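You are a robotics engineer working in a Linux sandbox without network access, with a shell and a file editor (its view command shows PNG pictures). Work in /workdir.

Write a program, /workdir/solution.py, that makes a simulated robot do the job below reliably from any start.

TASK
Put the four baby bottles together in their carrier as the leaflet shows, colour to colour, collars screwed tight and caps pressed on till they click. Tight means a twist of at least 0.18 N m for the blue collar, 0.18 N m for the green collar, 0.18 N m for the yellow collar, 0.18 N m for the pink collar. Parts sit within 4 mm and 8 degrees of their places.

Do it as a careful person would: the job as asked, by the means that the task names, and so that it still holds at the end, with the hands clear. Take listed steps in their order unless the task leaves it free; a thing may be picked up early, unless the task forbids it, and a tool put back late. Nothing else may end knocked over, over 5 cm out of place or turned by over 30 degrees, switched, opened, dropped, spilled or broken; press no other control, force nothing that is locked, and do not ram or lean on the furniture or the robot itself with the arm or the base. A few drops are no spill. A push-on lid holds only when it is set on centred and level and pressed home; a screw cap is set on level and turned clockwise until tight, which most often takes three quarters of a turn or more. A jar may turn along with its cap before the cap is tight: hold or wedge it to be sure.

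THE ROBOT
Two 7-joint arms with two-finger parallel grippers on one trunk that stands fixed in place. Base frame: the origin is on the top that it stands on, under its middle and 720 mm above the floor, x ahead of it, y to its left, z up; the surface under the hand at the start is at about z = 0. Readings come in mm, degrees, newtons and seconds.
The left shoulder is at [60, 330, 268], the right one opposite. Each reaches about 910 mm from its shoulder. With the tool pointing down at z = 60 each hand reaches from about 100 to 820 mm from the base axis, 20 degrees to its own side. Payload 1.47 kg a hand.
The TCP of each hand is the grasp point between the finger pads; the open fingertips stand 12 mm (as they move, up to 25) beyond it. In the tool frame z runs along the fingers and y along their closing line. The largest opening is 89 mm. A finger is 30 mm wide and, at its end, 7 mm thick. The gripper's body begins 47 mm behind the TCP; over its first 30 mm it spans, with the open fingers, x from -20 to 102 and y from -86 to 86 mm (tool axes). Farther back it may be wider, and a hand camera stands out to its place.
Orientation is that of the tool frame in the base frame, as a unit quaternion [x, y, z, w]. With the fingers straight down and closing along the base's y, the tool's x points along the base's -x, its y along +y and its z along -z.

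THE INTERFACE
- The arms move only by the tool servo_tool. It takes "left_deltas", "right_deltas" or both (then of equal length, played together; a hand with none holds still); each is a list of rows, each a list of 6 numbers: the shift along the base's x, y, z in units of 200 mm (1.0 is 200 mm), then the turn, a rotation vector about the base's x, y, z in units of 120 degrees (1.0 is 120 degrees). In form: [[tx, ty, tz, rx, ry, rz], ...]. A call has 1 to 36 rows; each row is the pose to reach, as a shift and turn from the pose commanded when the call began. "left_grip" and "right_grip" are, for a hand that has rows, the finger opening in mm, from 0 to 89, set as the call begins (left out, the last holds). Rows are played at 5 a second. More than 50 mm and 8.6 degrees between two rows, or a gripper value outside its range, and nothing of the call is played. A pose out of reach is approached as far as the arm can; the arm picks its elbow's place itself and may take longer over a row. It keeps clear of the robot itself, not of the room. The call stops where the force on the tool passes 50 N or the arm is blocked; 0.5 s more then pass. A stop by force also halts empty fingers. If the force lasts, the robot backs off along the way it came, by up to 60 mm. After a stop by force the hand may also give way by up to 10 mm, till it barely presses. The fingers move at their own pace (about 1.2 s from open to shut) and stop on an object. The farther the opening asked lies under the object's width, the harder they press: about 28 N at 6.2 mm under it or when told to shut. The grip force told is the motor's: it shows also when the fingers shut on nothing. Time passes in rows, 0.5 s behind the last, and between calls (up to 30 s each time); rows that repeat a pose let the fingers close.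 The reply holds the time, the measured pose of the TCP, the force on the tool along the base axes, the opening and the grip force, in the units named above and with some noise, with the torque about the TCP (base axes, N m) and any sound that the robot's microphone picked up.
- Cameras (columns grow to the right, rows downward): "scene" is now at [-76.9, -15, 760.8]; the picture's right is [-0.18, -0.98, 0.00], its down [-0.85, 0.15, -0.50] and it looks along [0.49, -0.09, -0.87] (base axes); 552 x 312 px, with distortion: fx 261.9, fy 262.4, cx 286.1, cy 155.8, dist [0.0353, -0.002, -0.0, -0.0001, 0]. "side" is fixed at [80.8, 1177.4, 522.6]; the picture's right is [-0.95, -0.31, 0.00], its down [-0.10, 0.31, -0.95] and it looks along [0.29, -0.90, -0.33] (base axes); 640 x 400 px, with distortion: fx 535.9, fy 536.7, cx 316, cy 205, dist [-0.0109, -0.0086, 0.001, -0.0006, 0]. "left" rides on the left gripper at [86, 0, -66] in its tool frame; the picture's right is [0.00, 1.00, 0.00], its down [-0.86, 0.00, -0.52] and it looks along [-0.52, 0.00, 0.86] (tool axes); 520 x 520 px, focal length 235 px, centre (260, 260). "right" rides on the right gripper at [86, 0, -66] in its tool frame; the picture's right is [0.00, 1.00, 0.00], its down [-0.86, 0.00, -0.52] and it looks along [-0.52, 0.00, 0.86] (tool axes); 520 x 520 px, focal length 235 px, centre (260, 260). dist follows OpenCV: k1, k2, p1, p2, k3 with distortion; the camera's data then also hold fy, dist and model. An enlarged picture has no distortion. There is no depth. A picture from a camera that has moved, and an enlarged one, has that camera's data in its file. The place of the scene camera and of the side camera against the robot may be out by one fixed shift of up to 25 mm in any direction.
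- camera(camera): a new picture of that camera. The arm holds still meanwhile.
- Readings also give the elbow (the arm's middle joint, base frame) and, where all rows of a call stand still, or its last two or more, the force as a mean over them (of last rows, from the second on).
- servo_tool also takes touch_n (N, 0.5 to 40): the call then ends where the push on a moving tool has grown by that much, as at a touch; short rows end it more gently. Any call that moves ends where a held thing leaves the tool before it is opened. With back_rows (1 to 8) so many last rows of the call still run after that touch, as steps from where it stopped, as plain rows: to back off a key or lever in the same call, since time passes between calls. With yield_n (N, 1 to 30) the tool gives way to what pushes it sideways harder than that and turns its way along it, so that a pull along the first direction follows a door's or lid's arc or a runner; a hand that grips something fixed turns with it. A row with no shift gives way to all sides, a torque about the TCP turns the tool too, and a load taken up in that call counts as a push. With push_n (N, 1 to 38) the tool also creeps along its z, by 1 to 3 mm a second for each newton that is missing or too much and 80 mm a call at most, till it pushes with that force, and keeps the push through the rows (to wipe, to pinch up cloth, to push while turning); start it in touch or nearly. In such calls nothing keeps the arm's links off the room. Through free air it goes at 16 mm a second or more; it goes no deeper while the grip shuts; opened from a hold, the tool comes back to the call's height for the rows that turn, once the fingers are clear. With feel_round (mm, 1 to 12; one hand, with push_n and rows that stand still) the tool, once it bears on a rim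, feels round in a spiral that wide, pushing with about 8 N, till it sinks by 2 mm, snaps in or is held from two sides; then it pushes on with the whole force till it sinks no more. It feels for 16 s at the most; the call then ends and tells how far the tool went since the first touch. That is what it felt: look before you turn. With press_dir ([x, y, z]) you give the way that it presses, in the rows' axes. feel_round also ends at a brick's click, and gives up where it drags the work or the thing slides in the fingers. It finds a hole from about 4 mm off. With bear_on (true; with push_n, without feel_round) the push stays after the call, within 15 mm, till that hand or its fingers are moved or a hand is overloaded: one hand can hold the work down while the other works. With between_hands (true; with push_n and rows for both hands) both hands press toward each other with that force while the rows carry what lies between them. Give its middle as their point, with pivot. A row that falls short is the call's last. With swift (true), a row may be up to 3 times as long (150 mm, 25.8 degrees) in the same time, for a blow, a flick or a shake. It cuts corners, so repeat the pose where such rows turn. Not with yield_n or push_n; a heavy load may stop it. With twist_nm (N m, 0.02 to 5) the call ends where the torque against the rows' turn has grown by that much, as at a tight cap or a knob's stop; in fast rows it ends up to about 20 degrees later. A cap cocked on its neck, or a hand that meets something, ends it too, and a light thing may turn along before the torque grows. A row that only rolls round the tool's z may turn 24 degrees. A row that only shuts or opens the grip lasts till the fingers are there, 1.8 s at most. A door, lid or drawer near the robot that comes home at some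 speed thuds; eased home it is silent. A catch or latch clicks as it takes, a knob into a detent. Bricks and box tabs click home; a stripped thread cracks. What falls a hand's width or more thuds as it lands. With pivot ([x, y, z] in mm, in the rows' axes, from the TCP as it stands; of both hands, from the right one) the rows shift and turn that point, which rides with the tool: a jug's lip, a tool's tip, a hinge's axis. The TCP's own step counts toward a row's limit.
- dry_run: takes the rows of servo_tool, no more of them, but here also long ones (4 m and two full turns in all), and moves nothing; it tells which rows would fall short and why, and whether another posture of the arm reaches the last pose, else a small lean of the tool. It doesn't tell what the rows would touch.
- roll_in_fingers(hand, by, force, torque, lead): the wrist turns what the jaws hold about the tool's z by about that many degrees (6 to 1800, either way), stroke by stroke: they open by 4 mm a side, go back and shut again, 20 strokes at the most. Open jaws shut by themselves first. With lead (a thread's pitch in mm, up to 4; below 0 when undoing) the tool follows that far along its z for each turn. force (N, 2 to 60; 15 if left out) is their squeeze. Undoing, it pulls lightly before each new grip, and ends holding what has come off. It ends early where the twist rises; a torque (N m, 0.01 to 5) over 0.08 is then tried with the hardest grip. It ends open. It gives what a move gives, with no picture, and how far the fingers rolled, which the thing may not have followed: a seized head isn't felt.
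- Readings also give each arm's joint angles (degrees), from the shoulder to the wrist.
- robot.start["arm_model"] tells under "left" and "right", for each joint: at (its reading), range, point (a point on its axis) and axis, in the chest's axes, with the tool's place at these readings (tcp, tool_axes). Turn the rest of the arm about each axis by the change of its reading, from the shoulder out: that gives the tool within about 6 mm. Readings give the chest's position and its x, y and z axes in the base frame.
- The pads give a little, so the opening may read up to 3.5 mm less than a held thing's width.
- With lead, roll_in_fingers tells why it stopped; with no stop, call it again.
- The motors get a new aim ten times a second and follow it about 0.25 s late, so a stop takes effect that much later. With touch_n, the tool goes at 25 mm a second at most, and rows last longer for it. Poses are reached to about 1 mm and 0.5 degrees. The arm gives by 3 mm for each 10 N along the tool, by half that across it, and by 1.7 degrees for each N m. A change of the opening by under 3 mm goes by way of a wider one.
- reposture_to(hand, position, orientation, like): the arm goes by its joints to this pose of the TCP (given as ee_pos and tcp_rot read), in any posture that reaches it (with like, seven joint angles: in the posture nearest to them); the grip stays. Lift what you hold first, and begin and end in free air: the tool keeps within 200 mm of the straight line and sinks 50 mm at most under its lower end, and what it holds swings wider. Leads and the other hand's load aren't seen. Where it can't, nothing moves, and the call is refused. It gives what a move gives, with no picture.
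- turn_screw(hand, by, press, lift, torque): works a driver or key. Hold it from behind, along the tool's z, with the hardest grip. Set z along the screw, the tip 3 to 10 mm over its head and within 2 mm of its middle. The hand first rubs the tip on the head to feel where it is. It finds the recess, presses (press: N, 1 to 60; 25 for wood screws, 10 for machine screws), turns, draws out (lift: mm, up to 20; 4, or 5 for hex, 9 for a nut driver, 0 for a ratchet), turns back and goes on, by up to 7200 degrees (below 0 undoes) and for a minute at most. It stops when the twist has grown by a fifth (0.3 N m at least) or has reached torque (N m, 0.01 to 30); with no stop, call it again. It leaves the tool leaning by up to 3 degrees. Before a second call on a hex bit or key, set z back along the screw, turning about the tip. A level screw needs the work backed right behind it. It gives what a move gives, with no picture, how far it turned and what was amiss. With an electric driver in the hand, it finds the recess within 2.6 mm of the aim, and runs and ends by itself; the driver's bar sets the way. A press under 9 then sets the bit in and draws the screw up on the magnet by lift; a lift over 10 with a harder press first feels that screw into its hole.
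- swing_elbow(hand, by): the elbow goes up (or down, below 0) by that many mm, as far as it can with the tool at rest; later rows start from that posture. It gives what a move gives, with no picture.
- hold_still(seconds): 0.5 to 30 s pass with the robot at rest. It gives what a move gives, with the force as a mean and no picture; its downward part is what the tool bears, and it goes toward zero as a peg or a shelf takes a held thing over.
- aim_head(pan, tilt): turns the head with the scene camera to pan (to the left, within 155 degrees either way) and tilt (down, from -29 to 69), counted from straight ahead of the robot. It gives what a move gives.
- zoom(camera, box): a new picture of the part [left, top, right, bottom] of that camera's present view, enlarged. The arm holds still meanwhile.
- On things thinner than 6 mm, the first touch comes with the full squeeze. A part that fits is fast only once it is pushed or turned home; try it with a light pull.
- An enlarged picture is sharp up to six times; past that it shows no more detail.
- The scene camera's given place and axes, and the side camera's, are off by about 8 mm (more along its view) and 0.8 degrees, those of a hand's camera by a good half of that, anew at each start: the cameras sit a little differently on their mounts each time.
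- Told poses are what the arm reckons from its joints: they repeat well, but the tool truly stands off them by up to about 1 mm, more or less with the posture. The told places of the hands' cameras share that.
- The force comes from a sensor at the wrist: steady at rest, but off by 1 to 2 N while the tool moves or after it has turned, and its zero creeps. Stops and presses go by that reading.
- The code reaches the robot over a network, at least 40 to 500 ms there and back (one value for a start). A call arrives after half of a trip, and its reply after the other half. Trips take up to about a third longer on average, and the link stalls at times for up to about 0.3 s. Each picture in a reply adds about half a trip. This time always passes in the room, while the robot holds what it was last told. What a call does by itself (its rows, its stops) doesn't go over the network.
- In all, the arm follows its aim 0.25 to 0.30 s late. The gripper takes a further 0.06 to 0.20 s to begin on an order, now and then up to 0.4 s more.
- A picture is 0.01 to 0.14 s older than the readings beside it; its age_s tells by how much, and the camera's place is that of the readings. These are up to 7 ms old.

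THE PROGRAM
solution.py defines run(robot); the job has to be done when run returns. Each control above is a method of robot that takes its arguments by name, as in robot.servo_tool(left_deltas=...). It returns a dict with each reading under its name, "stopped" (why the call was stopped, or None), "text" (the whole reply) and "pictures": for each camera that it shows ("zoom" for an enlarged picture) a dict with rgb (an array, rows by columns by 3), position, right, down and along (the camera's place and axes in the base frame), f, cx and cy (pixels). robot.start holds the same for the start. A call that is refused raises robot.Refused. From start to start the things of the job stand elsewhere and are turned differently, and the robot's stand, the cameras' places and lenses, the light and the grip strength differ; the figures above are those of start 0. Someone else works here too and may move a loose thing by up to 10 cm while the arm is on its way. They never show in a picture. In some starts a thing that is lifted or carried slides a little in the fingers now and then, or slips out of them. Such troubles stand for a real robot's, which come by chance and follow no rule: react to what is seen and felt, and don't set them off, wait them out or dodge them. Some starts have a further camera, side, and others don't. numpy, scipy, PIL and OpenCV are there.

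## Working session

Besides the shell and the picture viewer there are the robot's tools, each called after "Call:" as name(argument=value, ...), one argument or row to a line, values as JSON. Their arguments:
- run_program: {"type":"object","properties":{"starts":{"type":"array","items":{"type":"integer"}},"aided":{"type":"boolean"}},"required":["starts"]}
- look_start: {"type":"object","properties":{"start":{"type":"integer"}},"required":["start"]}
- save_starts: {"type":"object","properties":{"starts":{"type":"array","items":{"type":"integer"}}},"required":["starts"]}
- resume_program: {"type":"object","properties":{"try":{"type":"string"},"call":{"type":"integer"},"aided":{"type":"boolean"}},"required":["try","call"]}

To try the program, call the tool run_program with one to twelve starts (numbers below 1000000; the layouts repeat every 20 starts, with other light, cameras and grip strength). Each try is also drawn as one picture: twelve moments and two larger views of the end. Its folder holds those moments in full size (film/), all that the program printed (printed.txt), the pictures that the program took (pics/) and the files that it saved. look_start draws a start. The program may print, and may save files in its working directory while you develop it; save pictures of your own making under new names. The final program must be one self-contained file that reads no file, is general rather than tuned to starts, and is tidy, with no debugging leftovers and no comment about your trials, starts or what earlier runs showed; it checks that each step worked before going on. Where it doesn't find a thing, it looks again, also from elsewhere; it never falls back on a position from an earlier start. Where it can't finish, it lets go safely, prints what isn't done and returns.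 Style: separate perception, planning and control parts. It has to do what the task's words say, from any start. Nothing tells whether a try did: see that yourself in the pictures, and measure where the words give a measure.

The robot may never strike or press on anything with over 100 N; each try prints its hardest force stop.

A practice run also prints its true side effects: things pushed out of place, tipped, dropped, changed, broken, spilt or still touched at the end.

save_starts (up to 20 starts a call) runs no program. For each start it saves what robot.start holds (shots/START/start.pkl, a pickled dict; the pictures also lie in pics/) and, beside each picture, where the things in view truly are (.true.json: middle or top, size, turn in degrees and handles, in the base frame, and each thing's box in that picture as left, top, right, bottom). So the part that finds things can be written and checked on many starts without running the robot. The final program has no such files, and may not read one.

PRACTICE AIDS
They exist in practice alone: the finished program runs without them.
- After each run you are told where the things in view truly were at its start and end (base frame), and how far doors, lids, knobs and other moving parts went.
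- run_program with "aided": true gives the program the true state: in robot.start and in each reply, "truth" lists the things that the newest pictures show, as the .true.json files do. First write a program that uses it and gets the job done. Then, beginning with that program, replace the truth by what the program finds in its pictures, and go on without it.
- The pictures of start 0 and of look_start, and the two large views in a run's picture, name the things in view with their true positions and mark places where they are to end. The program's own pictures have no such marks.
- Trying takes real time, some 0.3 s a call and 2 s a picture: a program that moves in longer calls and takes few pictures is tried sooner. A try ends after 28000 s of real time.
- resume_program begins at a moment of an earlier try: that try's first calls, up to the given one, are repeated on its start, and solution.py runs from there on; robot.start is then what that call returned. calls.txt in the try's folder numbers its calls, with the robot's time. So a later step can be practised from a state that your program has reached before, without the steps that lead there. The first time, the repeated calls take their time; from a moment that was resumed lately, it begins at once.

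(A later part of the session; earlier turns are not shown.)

Call:
run_program(
  starts=[0,3],
  aided=true,
)

```text
start 0: the program ran to its end; ended at 1849 s after 1056 calls; force stops 7, the hardest at 50 N; side effects: none; picture: runs/014_start0/film.png
truly, at the start (base frame, mm): bottle carrier middle [370.0, -70.0, 15.0], turned -90.0 degrees; blue baby bottle middle [433.0, 233.0, 63.0], turned -89.0 degrees; rubber teat middle [249.0, 60.0, 22.0], turned 76.0 degrees; green baby bottle middle [481.0, 27.0, 55.0], turned -108.0 degrees; rubber teat middle [351.0, 149.0, 30.0], turned 91.0 degrees; yellow baby bottle middle [618.0, 416.0, 55.0], turned -140.0 degrees; rubber teat middle [613.0, 254.0, 22.0], turned 170.0 degrees; pink baby bottle middle [526.0, 253.0, 55.0], turned 10.0 degrees; rubber teat middle [190.0, 335.0, 22.0], turned -169.0 degrees; blue collar middle [476.0, -314.0, 18.0], turned -9.0 degrees; blue bottle cap middle [578.0, -418.0, 23.0], turned -44.0 degrees; green collar middle [363.0, -617.0, 10.0], turned -90.0 degrees; green bottle cap middle [470.0, -147.0, 23.0], turned -23.0 degrees; yellow collar middle [289.0, -463.0, 18.0], turned 90.0 degrees; yellow bottle cap middle [413.0, -395.0, 31.0], turned -31.0 degrees; pink collar middle [172.0, -232.0, 10.0], turned 49.0 degrees
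truly, at the end (base frame, mm): bottle carrier middle [374.0, -67.0, 15.0], turned -90.0 degrees; blue baby bottle middle [377.0, 53.0, 63.0], turned -127.0 degrees; rubber teat middle [377.0, -187.0, 133.0], turned 120.0 degrees; green baby bottle middle [377.0, -26.0, 63.0], turned 109.0 degrees; rubber teat middle [377.0, -107.0, 133.0], turned 132.0 degrees; yellow baby bottle middle [378.0, -107.0, 63.0], turned -152.0 degrees; rubber teat middle [376.0, -26.0, 133.0], turned -109.0 degrees; pink baby bottle middle [377.0, -187.0, 63.0], turned 101.0 degrees; rubber teat middle [376.0, 53.0, 133.0], turned -112.0 degrees; blue collar middle [377.0, 53.0, 115.0], turned 130.0 degrees; blue bottle cap middle [578.0, -418.0, 23.0], turned -44.0 degrees; green collar middle [377.0, -26.0, 115.0], turned 63.0 degrees; green bottle cap middle [505.0, 444.0, 23.0], turned 94.0 degrees; yellow collar middle [378.0, -107.0, 115.0], turned 70.0 degrees; yellow bottle cap middle [413.0, -395.0, 31.0], turned -31.0 degrees; pink collar middle [377.0, -187.0, 115.0], turned -23.0 degrees
Setback: the blue collar is not in the fingers, which stand at 0 mm.
Setback: the right hand did not get through: out of reach.
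Setback: the right hand did not get through: out of reach.
Setback: the right hand did not get through: out of reach.
Setback: the right hand did not get through: out of reach.
Setback: the right hand did not get through: out of reach.
Setback: the right hand did not get through: out of reach.
Setback: the right hand did not get through: out of reach.
Setback: the right hand did not get through: out of reach.
Setback: the blue collar does not get tight.
Setback: the green collar does not get tight.
Setback: the green collar does not get tight.
Setback: the right hand did not get through: out of reach.
Setback: the right hand did not get through: out of reach.
Setback: the pink collar does not get tight.
Setback: the right hand did not get through: out of reach.
Setback: the right hand did not get through: out of reach.
Setback: the right hand did not get through: out of reach.
Setback: the right hand did not get through: out of reach.
Setback: the right hand did not get through: out of reach.
Setback: the right hand did not get through: out of reach.
Setback: the right hand did not get through: out of reach.
Setback: the right hand did not get through: out of reach.
Setback: the right hand did not get through: out of reach.
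Not done: collar of the blue bottle, collar of the green bottle, collar of the yellow bottle, collar of the pink bottle, cap of the blue bottle, cap of the green bottle, cap of the yellow bottle, cap of the pink bottle
calls 1056 pics 89 clock 1849 real 4095 cpu 60 MB 382 cpus 2

start 3: the program ran to its end; ended at 1138 s after 662 calls; force stops 0; side effects: none; picture: runs/014_start3/film.png
truly, at the start (base frame, mm): bottle carrier middle [370.0, 30.0, 15.0], turned -90.0 degrees; blue baby bottle middle [482.0, 120.0, 55.0], turned 23.0 degrees; rubber teat middle [271.0, 179.0, 22.0], turned -64.0 degrees; green baby bottle middle [483.0, -2.0, 55.0], turned -117.0 degrees; rubber teat middle [616.0, 329.0, 22.0], turned 52.0 degrees; yellow baby bottle middle [460.0, 395.0, 63.0], turned 23.0 degrees; rubber teat middle [466.0, 262.0, 30.0], turned 49.0 degrees; pink baby bottle middle [370.0, 433.0, 63.0], turned -90.0 degrees; rubber teat middle [131.0, 161.0, 22.0], turned -73.0 degrees; blue collar middle [176.0, -176.0, 10.0], turned 90.0 degrees; blue bottle cap middle [302.0, -476.0, 23.0], turned 6.0 degrees; green collar middle [446.0, -313.0, 18.0], turned -77.0 degrees; green bottle cap middle [418.0, -221.0, 31.0], turned 45.0 degrees; yellow collar middle [255.0, -89.0, 10.0], turned 0.0 degrees; yellow bottle cap middle [456.0, -430.0, 27.0], turned 2.0 degrees; pink collar middle [601.0, -289.0, 10.0], turned 21.0 degrees
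truly, at the end (base frame, mm): bottle carrier middle [372.0, 31.0, 15.0], turned -90.0 degrees; blue baby bottle middle [374.0, 152.0, 63.0], turned 47.0 degrees; rubber teat middle [376.0, -89.0, 133.0], turned -48.0 degrees; green baby bottle middle [374.0, 71.0, 63.0], turned -105.0 degrees; rubber teat middle [372.0, 153.0, 135.0], turned -63.0 degrees; yellow baby bottle middle [376.0, -10.0, 63.0], turned -21.0 degrees; rubber teat middle [377.0, -10.0, 133.0], turned 54.0 degrees; pink baby bottle middle [376.0, -90.0, 63.0], turned 35.0 degrees; rubber teat middle [376.0, 71.0, 133.0], turned -43.0 degrees; blue collar middle [176.0, -176.0, 10.0], turned 90.0 degrees; blue bottle cap middle [302.0, -476.0, 23.0], turned 6.0 degrees; green collar middle [263.0, -13.0, 10.0], turned 56.0 degrees; green bottle cap middle [481.0, -132.0, 23.0], turned -7.0 degrees; yellow collar middle [168.0, -12.0, 10.0], turned 17.0 degrees; yellow bottle cap middle [456.0, -430.0, 27.0], turned 2.0 degrees; pink collar middle [376.0, -90.0, 115.0], turned -146.0 degrees
Setback: the pink bottle is not in the fingers, which stand at 0 mm.
Setback: the blue bottle is not in the fingers, which stand at 0 mm.
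Setback: the bottle does not go into its place on the blue bottle.
Setback: there is no way to take the blue collar.
Setback: there is no way to take the blue collar.
Setback: there is no way to take the green collar.
Setback: there is no way to take the green collar.
Setback: there is no way to take the yellow collar.
Setback: there is no way to take the yellow collar.
Setback: the right hand did not get through: out of reach.
Setback: the right hand did not get through: out of reach.
Setback: there is no way to take the blue collar.
Setback: there is no way to take the blue collar.
Setback: there is no way to take the green collar.
Setback: there is no way to take the green collar.
Setback: there is no way to take the yellow collar.
Setback: there is no way to take the yellow collar.
Setback: the right hand did not get through: out of reach.
Setback: the right hand did not get through: out of reach.
Setback: there is no way to take the blue collar.
Setback: there is no way to take the blue collar.
Setback: there is no way to take the green collar.
Setback: there is no way to take the green collar.
Setback: there is no way to take the yellow collar.
Setback: there is no way to take the yellow collar.
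Setback: the right hand did not get through: out of reach.
Setback: the right hand did not get through: out of reach.
Not done: collar of the blue bottle, collar of the green bottle, collar of the yellow bottle, collar of the pink bottle, cap of the blue bottle, cap of the green bottle, cap of the yellow bottle, cap of the pink bottle
calls 662 pics 102 clock 1138 real 2065 cpu 78 MB 379 cpus 2
```

```bash
cd /workdir; ls; wc -l src/*.py dev.py; ls runs | tail -5; wc runs/014_start*/log.txt
```

```text
build.sh
built.py
dev.py
exp
layouts.pkl
mk.sh
pics
runs
shots
solution.py
src
start0
tools.py
view
  519 src/a_models.py
  233 src/b_fit.py
  130 src/c_find.py
  156 src/d_find.py
  338 src/e_plan.py
  127 src/f_control.py
  442 src/g_job.py
   77 dev.py
 2022 total
012_start5
012_start7
013_start0
014_start0
014_start3
  1157  36879 178457 runs/014_start0/log.txt
   810  20158  99096 runs/014_start3/log.txt
  1967  57037 277553 total
```

```bash
cd /workdir; cat src/g_job.py
```

```text
# ======================================================================================
# The job
# ======================================================================================

VANTAGES = (((330, 230, 330), 0, 8), ((420, 180, 330), 75, 0), ((400, 400, 330), 80, 5),
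            ((400, 280, 330), 190, -8), ((380, 190, 300), 270, 0), ((280, 520, 330), 265, 0))
PARKING = ((180, 560, 350), 242, 0)


def on_side(hand, position, yaw, pitch):
    """A pose given for the left hand, mirrored for the right one."""
    side = 1 if hand == "left" else -1
    return Pose.facing(np.multiply(position, [1, side, 1]), side * yaw, 0, pitch)


def around(part, margin):
    """Points that enclose the part with a margin."""
    surface = part.surface()
    return surface + margin * unit(surface - part.middle)


class Mover:
    """Moves one arm at a time over the table, while the other waits at the side."""

    def __init__(self, robot, table, chains):
        readings = dict(robot.start)
        self.arms = {hand: Arm(robot, hand, readings) for hand in HANDS}
        self.planner = RoutePlanner(table, chains)
        self.parked = set()

    def use(self, hand):
        for other in set(HANDS) - {hand}:
            self.park(other)
        self.parked.discard(hand)
        return self.arms[hand]

    def park(self, hand):
        if hand not in self.parked and not self.travel(self.arms[hand], on_side(hand, *PARKING)):
            raise Mishap(f"the {hand} arm finds no way to the side")
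        self.parked.add(hand)

    def travel(self, arm, goal, opening=None, then=()):
        """Go to goal by a clear way, provided that the poses after it are in reach too; tells whether it went."""
        widest = max(arm.opening, opening or 0)
        routes = self.planner.routes(arm.hand, arm.pose, arm.joints, goal, widest, arm.grip and arm.grip.held)
        for route in islice(routes, 4):
            if arm.can_follow([*route, *then]):
                arm.follow(route, opening)
                return True
        return False


class Scout:
    """Finds the things on the table and keeps their places up to date."""
    CLEAR = {"bottle": 0.5, "teat": 0.36, "collar": 0.6, "cap": 0.6}

    def __init__(self, table, mover):
        self.table, self.mover = table, mover
        self.random = np.random.default_rng(0)
        self.disproved = []

    def _tour(self, hands=("right", "left"), scatter=0.0):
        """Bring the hands to places from which they see the table; yields a picture from each."""
        for hand, (position, yaw, pitch) in product(hands, VANTAGES):
            arm, stray = self.mover.use(hand), scatter * self.random.uniform(-1, 1, 4)
            if self.mover.travel(arm, on_side(hand, position + stray[:3] * [70, 70, 30], yaw + 20 * stray[3], pitch),
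                                 None if arm.grip else 88):
                yield arm, arm.look()

    def _circle(self, place):
        """Bring the nearer hand over a place from several sides; yields a picture from each."""
        arm = self.mover.use(HANDS[int(place[1] < 0)])
        base = self.mover.planner.chains[arm.hand].base
        azimuth, radius = bearing(place - base), np.linalg.norm((place - base)[:2])
        for yaw in azimuth + np.array([180, 90, 270, 30]):
            for reach in np.clip(radius, 260, 640) - np.array([0, 80, 160]):
                pose = Pose.facing(base + reach * heading(azimuth) - 40 * heading(yaw) + 250 * UP, yaw)
                if self.mover.travel(arm, pose, 88):
                    yield arm, arm.look()
                    break

    def survey(self, start):
        """Look the table over, set the cameras right by the carrier, and find all the things."""
        table, arms = self.table, self.mover.arms
        carrier = find_carrier([arm.view(start["pictures"][hand]) for hand, arm in arms.items()])
        for scatter in (0.0, 0.3, 0.6):
            views, close = [], []
            for arm, view in self._tour(scatter=scatter):
                views.append(view)
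                carrier = carrier or find_carrier([view])
                if carrier and view.sees(wells := np.array([carrier.well(colour) for colour in COLOURS])).sum() >= 3:
                    close.append(arm.zoom(np.concatenate([wells + 60 * heading(a) for a in range(0, 360, 90)])))
            for arm in arms.values():
                arm.lens.wood = wood_tone([view.picture for view in views if view.lens is arm.lens])
            for view in views + close:
                view.recolour()
            carrier = find_carrier(views)
            if carrier:
                table.carrier = carrier = calibrate(views + close, carrier, ())
                if weigh(close, carrier, (), 1.0).score > 0.5:
                    break
        if not table.carrier:
            raise Mishap("the carrier is nowhere to be seen")
        table.ground = Ground(views)
        table.leaflet = find_leaflet(views, table.ground)
        self._take_stock(views, 0.0, on_carrier=False)
        self.search()

    def search(self, near=None):
        """Look for the parts that are missing: round the given place first, then all over the table."""
        if not self.table.missing():
            return
        views = []
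        for _, view in in_turn(self._circle(near) if near is not None else (), self._tour(scatter=1.0)):
            views.append(view)
            self._take_stock(views[-8:], 0.9 if len(views) < 3 else 0.7)
            if not self.table.missing():
                return
        self._take_stock(views, 0.0)

    def _take_stock(self, views, strictness, on_carrier=True):
        """Look in the pictures for the parts that are missing or are no longer where they were."""
        table = self.table
        if self._gone(views, table.carrier):
            self._refind_carrier(views)
        gone = [part for part in table.loose if self._gone(views, part)]
        wanted = table.missing() + [(part.kind, part.colour) for part in gone]
        for sighting in self._find(views, wanted, gone, on_carrier) if wanted else []:
            part, clarity = sighting.part, sighting.score / self.CLEAR[sighting.part.kind]
            former = [old for old in table.loose if old in gone and old.name == part.name]
            doubted = any(old.name == part.name and overlapping(old, part) for old in self.disproved)
            if (part.kind, part.colour) in table.missing():
                table.loose += [part] if clarity > (1.0 if doubted else strictness) else []
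            elif former and clarity > 0.9:
                table.loose[table.loose.index(former[0])] = part

    def _find(self, views, wanted, gone, on_carrier=True):
        table = self.table

        def allowed(spot):
            beside_carrier = table.carrier.distance(spot[None] * [1, 1, 0])[0] > 0
            return table.leaflet.distance(spot[None])[0] > -5 and (on_carrier or beside_carrier)

        seats = [replace(table.seat(kind, well), colour=paint) for (kind, paint), well in product(set(wanted), COLOURS)
                 if on_carrier and len(table.stacks[well]) == KINDS.index(kind)]
        return PartSearch(views, table.ground, table.things(*gone), allowed).find(wanted, seats)

    def _gone(self, views, body):
        """Whether the pictures show the body's place well, and no sign of it."""
        evidence = weigh(best_views(views, body.middle, 3), body, self.table.things(body), 2.5)
        return evidence.points > 20 and evidence.outline < 0.15

    def _refind_carrier(self, views):
        table, carrier = self.table, find_carrier(views)
        if carrier:
            carrier = fit_body(views, carrier, (), ON_TABLE, (1.5, 1.0))
        if carrier and carrier.colours == table.carrier.colours and weigh(views, carrier, (), 1.5).score > 0.3:
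            table.move_carrier(carrier)
            return True
        return False

    def examine(self, arm, part):
        """Take a close look at a loose part and round it; gives the part as it now is, or None."""
        table = self.table
        close, wide = arm.zoom(around(part, 14)), arm.look()
        found = [sight([close], part, table.things(part), looseness(5, 4), (2.0, 1.2, 0.7, 0.4, 0.3, 0.2))]
        if found[0].score < self.CLEAR[part.kind]:
            found += self._find([close, wide], [(part.kind, part.colour)], [part])
        best = max(found, key=lambda sighting: sighting.score)
        table.loose.remove(part)
        if best.score < 0.6 * self.CLEAR[part.kind]:
            self.disproved.append(part)
            self.search(part.middle)
            return None
        seen = best.part.upright() if best.part.tilt < 3 else best.part
        table.loose.append(seen)
        self._take_stock([wide], 1.0)
        return seen if seen in table.loose else None

    def examine_held(self, arm, view):
        """Find how the part really sits in the fingers."""
        pose = arm.pose
        part = fit_body([view], pose.to_base(arm.grip.held), (), looseness([4, 1.2, 5], [1.5, 8, 1.5], pose.rotation),
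                        (1.5, 1.0, 0.6, 0.4, 0.3, 0.2))
        arm.grip = replace(arm.grip, held=pose.to_tool(part))
        return weigh([view], part, (), 1.0)

    def examine_seat(self, arm, view, colour):
        """Correct the places of the carrier and of what stands in that colour's well."""
        table = self.table
        held = [arm.pose.to_base(arm.grip.held)] if arm.grip else []
        others = table.parts() + held
        carrier = fit_body([view], table.carrier, others, looseness([4, 4, 0.05], [0.05, 0.05, 1.0]), (1.5, 1.0, 0.6, 0.4))
        evidence = weigh([view], carrier, others, 1.0)
        if evidence.score < 0.25:
            views = in_turn([arm.look()], (view for _, view in self._tour([arm.hand])))
            if not any(self._refind_carrier([view]) for view in views):
                raise Mishap("the carrier is nowhere to be seen")
            return evidence
        table.move_carrier(carrier)
        stack = table.stacks[colour]
        if stack:
            bottle = fit_body([view], stack[0], table.things(stack[0]) + held, looseness([1.2, 1.2, 0.3], 0.3), (0.7, 0.4, 0.3))
            stack[:] = [part.moved(np.eye(3), (bottle.middle - stack[0].middle) * [1, 1, 0]) for part in stack]
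        return evidence

    def check_seated(self, arm, seat):
        """The part that has been left at seat as a close look shows it, with the evidence for that."""
        view = arm.zoom(around(seat, 14))
        others = self.table.things(seat)
        part = fit_body([view], seat, others, looseness(3, 4), (1.5, 1.0, 0.6, 0.4, 0.3))
        return part, weigh([view], part, others, 1.0)


class Fitter:
    """Picks parts up, seats them, screws collars tight and presses caps on."""
    TIGHT = 0.18

    def __init__(self, table, chains, mover, scout):
        self.table, self.mover, self.scout = table, mover, scout
        self.planner = GripPlanner(table, chains)

    def fit(self, kind, colour):
        """Do one step of the leaflet for one bottle."""
        clicked = len(self.table.stacks[colour]) == KINDS.index(kind) and self.seat(kind, colour)
        if kind == "collar":
            self.tighten(colour)
        if kind == "cap" and not clicked:
            self.press_cap(colour)
        self.table.settle(kind, colour)

    def seat(self, kind, colour):
        """Bring the part to that colour's well, if need be by way of another place; tells whether it clicked."""
        table, sort = self.table, Table.sort(kind, colour)
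        for _ in range(12):
            if not any((part.kind, part.colour) == sort for part in table.loose):
                self.scout.search()
            seat = table.seat(kind, colour)
            part = min((p for p in table.loose if (p.kind, p.colour) == sort),
                       key=lambda p: np.linalg.norm(p.middle - seat.middle), default=None)
            if not part:
                raise Mishap(f"the {seat.name} is not to be seen")
            if part.sits_at(seat):
                table.loose.remove(part)
                table.stacks[colour].append(seat)
                return False
            transfer = self.planner.next_transfer(part, seat)
            if not transfer:
                raise Mishap(f"there is no way to take the {seat.name}")
            arm = self.mover.use(transfer.hand)
            if self.pick(arm, transfer):
                if transfer.goal is seat:
                    return self.insert(arm, kind, colour)
                self.set_down(arm, transfer.goal)
        raise Mishap(f"the {kind} for the {colour} bottle is not to be got hold of")

    def pick(self, arm, transfer):
        """Take the part, unless it is out of reach or a close look calls for a new plan; tells whether it did."""
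        grip, (_, planned, opening) = transfer.grip, transfer.pick
        if not self.mover.travel(arm, planned.backed(STAND_OFF), opening, then=[planned]):
            self.planner.shun(arm.hand, planned)
            return False
        part = self.scout.examine(arm, transfer.part)
        pose = part and grip.near(part, planned.rotation)
        if not pose or (pose.apart(planned) > (9, 8)).any():
            return False
        arm.follow([pose.backed(STAND_OFF - 10)])
        arm.feel(pose, 5)
        if arm.pose.apart(pose)[0] > 4:
            self.planner.shun(arm.hand, pose)
            arm.follow([pose.backed(STAND_OFF)])
            return False
        self.table.loose.remove(part)
        arm.set_opening(0)
        arm.grip = grip
        arm.check_grip()
        arm.follow([arm.pose.raised(25)])
        return True

    def _hover(self, arm, goal):
        """Carry the held part over goal; gives the stance from which it is to be left there."""
        for _ in range(4):
            stance = self.planner.stance(arm.hand, arm.grip, goal)
            if not stance:
                break
            if self.mover.travel(arm, stance.pose.raised(LEAD_IN[goal.kind]), then=[stance.pose]):
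                return stance
            self.planner.shun(arm.hand, stance.pose)
        raise Mishap(f"there is no way to put the {goal.name} down")

    @staticmethod
    def _let_go(arm, opening):
        arm.grip = None
        arm.set_opening(opening)
        arm.follow([arm.pose.backed(STAND_OFF)])

    def set_down(self, arm, goal):
        """Leave the held part on the table."""
        stance = self._hover(arm, goal)
        self.scout.examine_held(arm, arm.zoom(around(arm.pose.to_base(arm.grip.held), 14)))
        pose = arm.grip.near(goal, stance.pose.rotation)
        arm.follow([pose.raised(20)])
        arm.feel(pose.raised(-5), 3, stride=3)
        self.table.loose.append(arm.pose.to_base(arm.grip.held))
        self._let_go(arm, stance.opening)

    def insert(self, arm, kind, colour):
        """Set the held part in its place and let go of it; tells whether it clicked."""
        table, lead_in = self.table, LEAD_IN[kind]
        arm.clicked = False
        for _ in range(5):
            stance = self._hover(arm, table.seat(kind, colour))
            well = table.carrier.well(colour) + [45 * heading(a) for a in range(0, 360, 45)]
            view = arm.zoom(np.r_[around(arm.pose.to_base(arm.grip.held), 10), well])
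            self.scout.examine_held(arm, view)
            if self.scout.examine_seat(arm, view, colour).score < 0.25:
                continue
            seat = table.seat(kind, colour)
            pose = arm.grip.near(seat, stance.pose.rotation)
            if (pose.apart(stance.pose) > (10, 8)).any():
                continue
            arm.follow([pose.raised(lead_in - 5)])
            arm.feel(pose.raised(-2.5), 5, stride=5)
            if arm.pose.position[2] - pose.position[2] < 2.5:
                break
            arm.follow([pose.raised(lead_in)])
        else:
            raise Mishap(f"the {kind} does not go into its place on the {colour} bottle")
        if kind == "cap" and not arm.clicked:
            arm.feel(pose.raised(-10), 12, stride=2)
        table.stacks[colour].append(seat)
        self._let_go(arm, stance.opening)
        self.scout.check_seated(arm, seat)
        return arm.clicked

    def _come_over(self, part, tcp, opening):
        """Bring a hand straight over the part; gives the arm, its pose at tcp and how far it can turn from there."""
        for _ in range(3):
            stroke = self.planner.stroke(part, tcp, opening)
            if not stroke:
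                break
            hand, pose, degrees = stroke
            arm = self.mover.use(hand)
            if self.mover.travel(arm, pose.raised(40), opening, then=[pose]):
                return arm, pose, degrees
            self.planner.shun(hand, pose)
        raise Mishap(f"the {part.name} cannot be reached from above")

    def tighten(self, colour):
        """Turn the collar, stroke by stroke, bearing down on it so that the bottle is wedged in its well."""
        collar = self.table.stacks[colour][2]
        shoulder = collar.at(12.0 + finger_reach(43.2))
        arm, start, degrees = self._come_over(collar, shoulder, 58)
        total = 0.0
        while total < 1500:
            arm.feel(start.raised(1.0), 5)
            idle = arm.twist
            arm.set_opening(0)
            turned = arm.press_and_turn(shoulder, degrees, 20 if total < 200 else 37, 0.32)
            total += max(turned, 100)
            twist, sunk = arm.twist - idle, shoulder[2] - arm.pose.position[2]
            start = Pose(shoulder - sunk * UP, start.rotation)
            arm.set_opening(58)
            arm.follow([arm.pose.raised(12)])
            if twist > self.TIGHT + 0.04 and sunk > 4:
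                arm.follow([arm.pose.raised(45)])
                return
            over = start.raised(12)
            arm.follow([Pose(over.position, about(UP, -turned * share) @ over.rotation) for share in (0.75, 0.5, 0.25, 0)])
        raise Mishap(f"the {collar.name} does not get tight")

    def press_cap(self, colour):
        """Press on the cap's top with the fingertips till it clicks."""
        cap = self.table.stacks[colour][3]
        arm, top, _ = self._come_over(cap, cap.at(cap.shape.height + finger_reach(12)), 12)
        arm.feel(top.raised(-16), 22, stride=2)
        arm.follow([top.raised(30)])

    def recover(self):
        """After a mishap: put down what is still held, get clear, and find what has been lost."""
        for arm in (arm for hand, arm in self.mover.arms.items() if hand not in self.mover.parked):
            if arm.holding:
                with suppress(Mishap):
                    self._set_aside(arm)
            if arm.holding:
                with suppress(Mishap):
                    arm.feel(arm.pose.raised(-arm.pose.to_base(arm.grip.held).lowest - 5), 3)
            place = arm.pose.position
            with suppress(Mishap):
                self._let_go(arm, max(arm.opening, arm.grip.width + 12 if arm.grip else 0))
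            with suppress(Mishap):
                self.scout.search(place)

    def _set_aside(self, arm):
        part = arm.pose.to_base(arm.grip.held)
        for spot in self.planner.free_spots(part):
            goal = replace(part, origin=spot, axis=UP)
            if self.planner.stance(arm.hand, arm.grip, goal):
                return self.set_down(arm, goal)


def assemble(table, fitter):
    """Work through the leaflet's steps, each for all four bottles, taking up again whatever goes wrong."""
    setbacks = Counter()

    def due(step):
        kind, colour = step
        before = all((earlier, colour) in table.done for earlier in KINDS[:KINDS.index(kind)])
        return before and step not in table.done and setbacks[step] < 6

    def turn(step):
        kind, colour = step
        toward_supply = table.carrier.well(colour)[1] * (1 if kind in ("bottle", "teat") else -1)
        return KINDS.index(kind), setbacks[step] // 2, toward_supply

    while step := min(filter(due, product(KINDS, COLOURS)), key=turn, default=None):
        try:
            fitter.fit(*step)
        except Mishap as mishap:
            print(f"Setback: {mishap}.")
            setbacks[step] += 1
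            fitter.recover()


def run(robot):
    table = Table()
    chains = {hand: Chain(robot.start["arm_model"][hand], robot.start["chest position"]) for hand in HANDS}
    mover = Mover(robot, table, chains)
    scout = Scout(table, mover)
    fitter = Fitter(table, chains, mover, scout)
    try:
        scout.survey(robot.start)
        assemble(table, fitter)
    except Mishap as mishap:
        print(f"Stopping: {mishap}.")
    for hand in HANDS:
        with suppress(Mishap):
            mover.park(hand)
    undone = [f"{kind} of the {colour} bottle" for kind, colour in product(KINDS, COLOURS) if (kind, colour) not in table.done]
    print("Not done: " + ", ".join(undone) if undone else "All four bottles are put together.")
```

```bash
cd /workdir; cat src/f_control.py dev.py mk.sh build.sh
```

```text
# ======================================================================================
# Control
# ======================================================================================


class Mishap(Exception):
    """A step did not go as planned."""


class Arm:
    """One arm with its gripper and its camera."""

    def __init__(self, robot, hand, readings):
        self.robot, self.hand, self.readings = robot, hand, readings
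        self.lens = Lens(robot.start["pictures"][hand], self.pose)
        self.grip = None
        self.clicked = False

    def _reading(self, name):
        return np.array(self.readings[f"{self.hand}_{name}"], float)

    @property
    def pose(self):
        return Pose(self._reading("ee_pos"), Rotation.from_quat(self._reading("tcp_rot")).as_matrix())

    @property
    def joints(self):
        return self._reading("joint angles")

    @property
    def opening(self):
        return float(self._reading("gripper_width"))

    @property
    def force(self):
        return self._reading("contact_force")

    @property
    def twist(self):
        return float(self._reading("moment")[2])

    @property
    def holding(self):
        """Whether the fingers are as far apart as the part that they took is wide."""
        return self.grip is not None and -5 < self.opening - self.grip.width < 4

    def _call(self, control, **arguments):
        reply = getattr(self.robot, control)(**arguments)
        self.readings.update(reply)
        self.clicked |= any(line.startswith("heard") and ("snap" in line or "click" in line) for line in reply["text"].splitlines())
        return reply

    def view(self, picture):
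        return View(picture, self.lens, self.pose.position, self.opening)

    def look(self):
        return self.view(self._call("camera", camera=self.hand)["pictures"][self.hand])

    def zoom(self, points):
        return self.view(self._call("zoom", camera=self.hand, box=self.lens.frame(self.pose, points))["pictures"]["zoom"])

    def _rows(self, poses):
        """Shifts and turns, in mm and degrees, from where the tool is to each pose."""
        here, rows, last = self.pose, [], np.zeros(3)
        for position, rotation in poses:
            turn = Rotation.from_matrix(rotation @ here.rotation.T).as_rotvec(degrees=True)
            last = min(turn, turn - 360 * unit(turn), key=lambda option: np.linalg.norm(option - last))
            rows.append(np.r_[position - here.position, last])
        return np.array(rows)

    def _deltas(self, rows):
        return {f"{self.hand}_deltas": (np.asarray(rows) / np.repeat([200, 120], 3)).tolist()}

    def _play(self, rows, opening=None, **options):
        if opening is not None:
            options[f"{self.hand}_grip"] = float(opening)
        return self._call("servo_tool", **self._deltas(rows), **options)

    def _steps(self, poses, stride):
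        """Poses along the way through the given ones, a row's length apart."""
        corners = [self.pose, *poses]
        marks = np.r_[0, np.cumsum([(a.apart(b) / (stride, 8.0)).max() + 1e-6 for a, b in zip(corners, corners[1:])])]
        along = np.interp(np.linspace(0, marks[-1], int(marks[-1]) + 2)[1:], marks, np.arange(len(marks)))
        legs = np.minimum(along.astype(int), len(poses) - 1)
        return [corners[leg].toward(corners[leg + 1], share) for leg, share in zip(legs, along - legs)]

    def can_follow(self, poses):
        chosen = [poses[k] for k in np.unique(np.linspace(0, len(poses) - 1, 36).round().astype(int))]
        return "fall short" not in self.robot.dry_run(**self._deltas(self._rows(chosen)))["text"]

    def check_grip(self):
        if self.grip and not self.holding:
            raise Mishap(f"the {self.grip.held.name} is not in the fingers, which stand at {self.opening:.0f} mm")

    def follow(self, poses, opening=None):
        """Go through the poses in free air."""
        while poses:
            poses = self._steps(poses, 24.0 if self.grip else 36.0)
            rows = self._rows(poses[:35])
            sharp = np.linalg.norm(np.diff(rows[:, 3:], axis=0), axis=1) > 8.5
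            count = 1 + sharp.argmax() if sharp.any() else len(rows)
            stopped = self._play([*rows[:count], rows[count - 1]], opening)["stopped"]
            self.check_grip()
            if stopped or (self.pose.apart(poses[count - 1]) > (12, 6)).any():
                raise Mishap(f"the {self.hand} hand did not get through: {stopped or 'out of reach'}")
            poses, opening = poses[count:], None

    def feel(self, goal, force, stride=8.0):
        """Go straight to goal, but stop at a touch of that force."""
        rows = self._rows(self._steps([goal], max(stride, self.pose.apart(goal)[0] / 30)))
        self._play([*rows, rows[-1]], touch_n=force)
        self.check_grip()

    def set_opening(self, opening):
        self._play(np.zeros((1, 6)), opening)

    def press_and_turn(self, centre, degrees, push, twist):
        """Bear down with that force and turn clockwise over centre, up to that twist; gives the angle turned."""
        self._play(np.zeros((4, 6)), push_n=push)
        before = self.joints[6]
        degrees = min(degrees, 168 + (before if self.hand == "left" else -before))
        count, shift = int(degrees / 20) + 1, (centre - self.pose.position) * [1, 1, 0]
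        rows = [np.r_[shift * min(k / 3, 1), 0, 0, -degrees * k / count] for k in range(1, count + 1)]
        self._play([*rows, rows[-1]], push_n=push, twist_nm=twist)
        return abs(self.joints[6] - before)


# ---------------------------------------------------------------- development wrapper
import pickle as _pk, time as _tm, traceback as _tb, os as _os, resource as _rs
np.set_printoptions(precision=1, suppress=True, linewidth=220)
_log = open("log.txt", "w", buffering=1)
_S = {"n": 0, "truth": [], "clock": 0.0, "rec": [], "pic": 0}
def _L(*a): print(f"#{_S['n']} [{_S['clock']:.0f}]", *a, file=_log)
class _Proxy:
    def __init__(s, r): s._r = r; s.start = r.start; s.Refused = r.Refused
    def __getattr__(s, name):
        f = getattr(s._r, name)
        def call(**kw):
            _S["n"] += 1
            try: r = f(**kw)
            except Exception as x: _L(name, "REFUSED", x); raise
            _S["clock"] = r.get("clock", _S["clock"])
            if r.get("truth") and name in ("camera", "zoom"): _S["truth"] = r["truth"]
            if name == "dry_run":
                if "fall short" in r["text"]: _L("  dry", r["text"][:300])
            elif name in ("camera", "zoom"): _S["pic"] += 1; _L("  " + name, _S["pic"])
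            else:
                h = kw.get("hand") or ("left" if "left_deltas" in kw else "right")
                P = Pose(np.array(r[h + "_ee_pos"]), Rotation.from_quat(r[h + "_tcp_rot"]).as_matrix())
                extra = [l for l in r["text"].split("\n") if not l.startswith(("left_", "right_", "chest", "head", "clock", "left joints", "right joints", "truth"))]
                _L("  ", h[0], len(kw.get(h + "_deltas", [])), {k: v for k, v in kw.items() if "deltas" not in k}, P.position, P.attitude.round(0), "F", r[h + "_contact_force"], "Mz", r[h + "_moment"][2], "w", r[h + "_gripper_width"], "q", np.round(r[h + "_joint angles"]).astype(int), str(extra)[:200] if extra else "")
            return r
        return call
def _true(part):
    key = {"bottle": part.colour + " baby", "teat": "teat", "collar": part.colour + " collar", "cap": part.colour + " bottle cap"}[part.kind]
    c = [t for t in _S["truth"] if key in t["name"]]
    if not c: return ""
    t = min(c, key=lambda t: np.linalg.norm(part.middle - t["centre"]))
    return f"ERR {part.middle - t['centre']} tilt {t['tilt']}"
def _P(p): return f"{p.name} {p.middle} t{p.tilt:.1f} {_true(p)}" if p else "None"
def _wrap(cls, name, before=None, after=None):
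    f = getattr(cls, name)
    def g(*a, **k):
        if before: _L(name, before(*a, **k))
        r = f(*a, **k)
        if after: _L(name, "->", after(r, *a, **k))
        return r
    setattr(cls, name, g)
_fit = fit_body
def fit_body(views, body, others, stiffness, steps):
    r = _fit(views, body, others, stiffness, steps)
    if len(views) == 1 and views[0].focal > 240 and len(steps) > 2 and steps[-1] < 0.5:
        v = views[0]; _S["rec"].append(dict(n=_S["n"], pic=_S["pic"], tcp=v.tool[0], opening=v.opening, lens=dict(vars(v.lens)), guess=body, result=r, others=list(others), stiffness=stiffness, steps=steps, truth=_S["truth"]))
    return r
_sight = sight
def sight(views, guess, others, stiffness, steps=(3.0, 2.0, 1.2)):
    r = _sight(views, guess, others, stiffness, steps)
    if len(steps) > 4: _L("sight", f"{r.score:.2f}", _P(r.part), "moved", r.part.middle - guess.middle)
    return r
def _lean(g): return np.degrees(np.arctan2(g.held.axis[0], -g.held.axis[2]))
_wrap(Scout, "survey", None, lambda r, s, st: f"carrier {s.table.carrier.origin} {bearing(s.table.carrier.frame[:,0]):.1f} leaflet {s.table.leaflet.origin} missing {s.table.missing()} " + str([(h, a.lens.error[:3], np.degrees(a.lens.error[3:])) for h, a in s.mover.arms.items()]) + "".join("\n      " + _P(p) for p in s.table.loose if p.tilt > 6))
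_wrap(GripPlanner, "next_transfer", None, lambda r, *a: r and f"{r.hand} {_P(r.part)} lean {_lean(r.grip):.0f} cost {r.pick.cost:.1f} open {r.pick.opening} goal {r.goal.middle} t{r.goal.tilt:.0f}")
_wrap(Scout, "examine_held", None, lambda r, s, arm, v: f"{r.score:.2f}/{r.points} origin {arm.grip.held.origin} lean {_lean(arm.grip):.1f} roll {np.degrees(arm.grip.held.axis[1]):.1f} {_P(arm.pose.to_base(arm.grip.held))}")
_wrap(Scout, "examine_seat", None, lambda r, s, arm, v, c: f"{getattr(r,'score',r):.2f} carrier {s.table.carrier.origin} {bearing(s.table.carrier.frame[:,0]):.1f} " + (_P(s.table.stacks[c][0]) if s.table.stacks[c] else str(s.table.carrier.well(c))))
_wrap(Scout, "check_seated", None, lambda r, s, arm, seat: f"{r[1].score:.2f}/{r[1].points} off {r[0].middle - seat.middle} {_P(r[0])}")
_wrap(Scout, "search", lambda s, near=None: f"{s.table.missing()} {near}", lambda r, s, near=None: f"{s.table.missing()} {_P(s.table.loose[-1]) if s.table.loose else ''}")
_wrap(Scout, "_find", None, lambda r, s, v, w, g, oc=True: f"{len(v)} views, gone {[p.name for p in g]} " + ("; ".join(f"{x.score:.2f} {_P(x.part)}" for x in r) if len(w) < 8 else str([round(x.score, 2) for x in r])))
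_wrap(Scout, "_refind_carrier", None, lambda r, s, v: f"{r} {s.table.carrier.origin}")
_wrap(Fitter, "tighten", lambda s, c: c); _wrap(Fitter, "press_cap", lambda s, c: c)
_mi = Mishap.__init__
def _minit(s, *a): _mi(s, *a); _L("MISHAP", *a)
Mishap.__init__ = _minit
_run = run
def run(robot):
    t0 = _tm.time()
    try: _run(_Proxy(robot))
    except Exception: _L(_tb.format_exc()); print(_tb.format_exc()[-600:])
    def plain(x):
        if isinstance(x, (Part, Carrier, Leaflet)): return (type(x).__name__, {k: v for k, v in vars(x).items() if not (k == "frame" and isinstance(x, Part))})
        return [plain(y) for y in x] if isinstance(x, list) else x
    _pk.dump([{k: plain(v) for k, v in r.items()} for r in _S["rec"]], open("fits.pkl", "wb"))
    print(f"calls {_S['n']} pics {_S['pic']} clock {_S['clock']:.0f} real {_tm.time() - t0:.0f} cpu {_tm.process_time():.0f} MB {_rs.getrusage(0).ru_maxrss // 1024} cpus {_os.cpu_count()}")
#!/bin/bash
# development build: program + logging wrapper
cd /workdir && ./build.sh && cat built.py dev.py > solution.py && python -c "import ast;ast.parse(open('solution.py').read())" && wc -l built.py
#!/bin/bash
cd /workdir
python - <<'PY'
import glob
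t=''.join(open(f).read() for f in sorted(glob.glob('src/[a-z]_*.py')))
t=t.replace('#SHAPES\n',open('src/shapes.txt').read())
open('built.py','w').write(t.rstrip()+'\n')
PY
```

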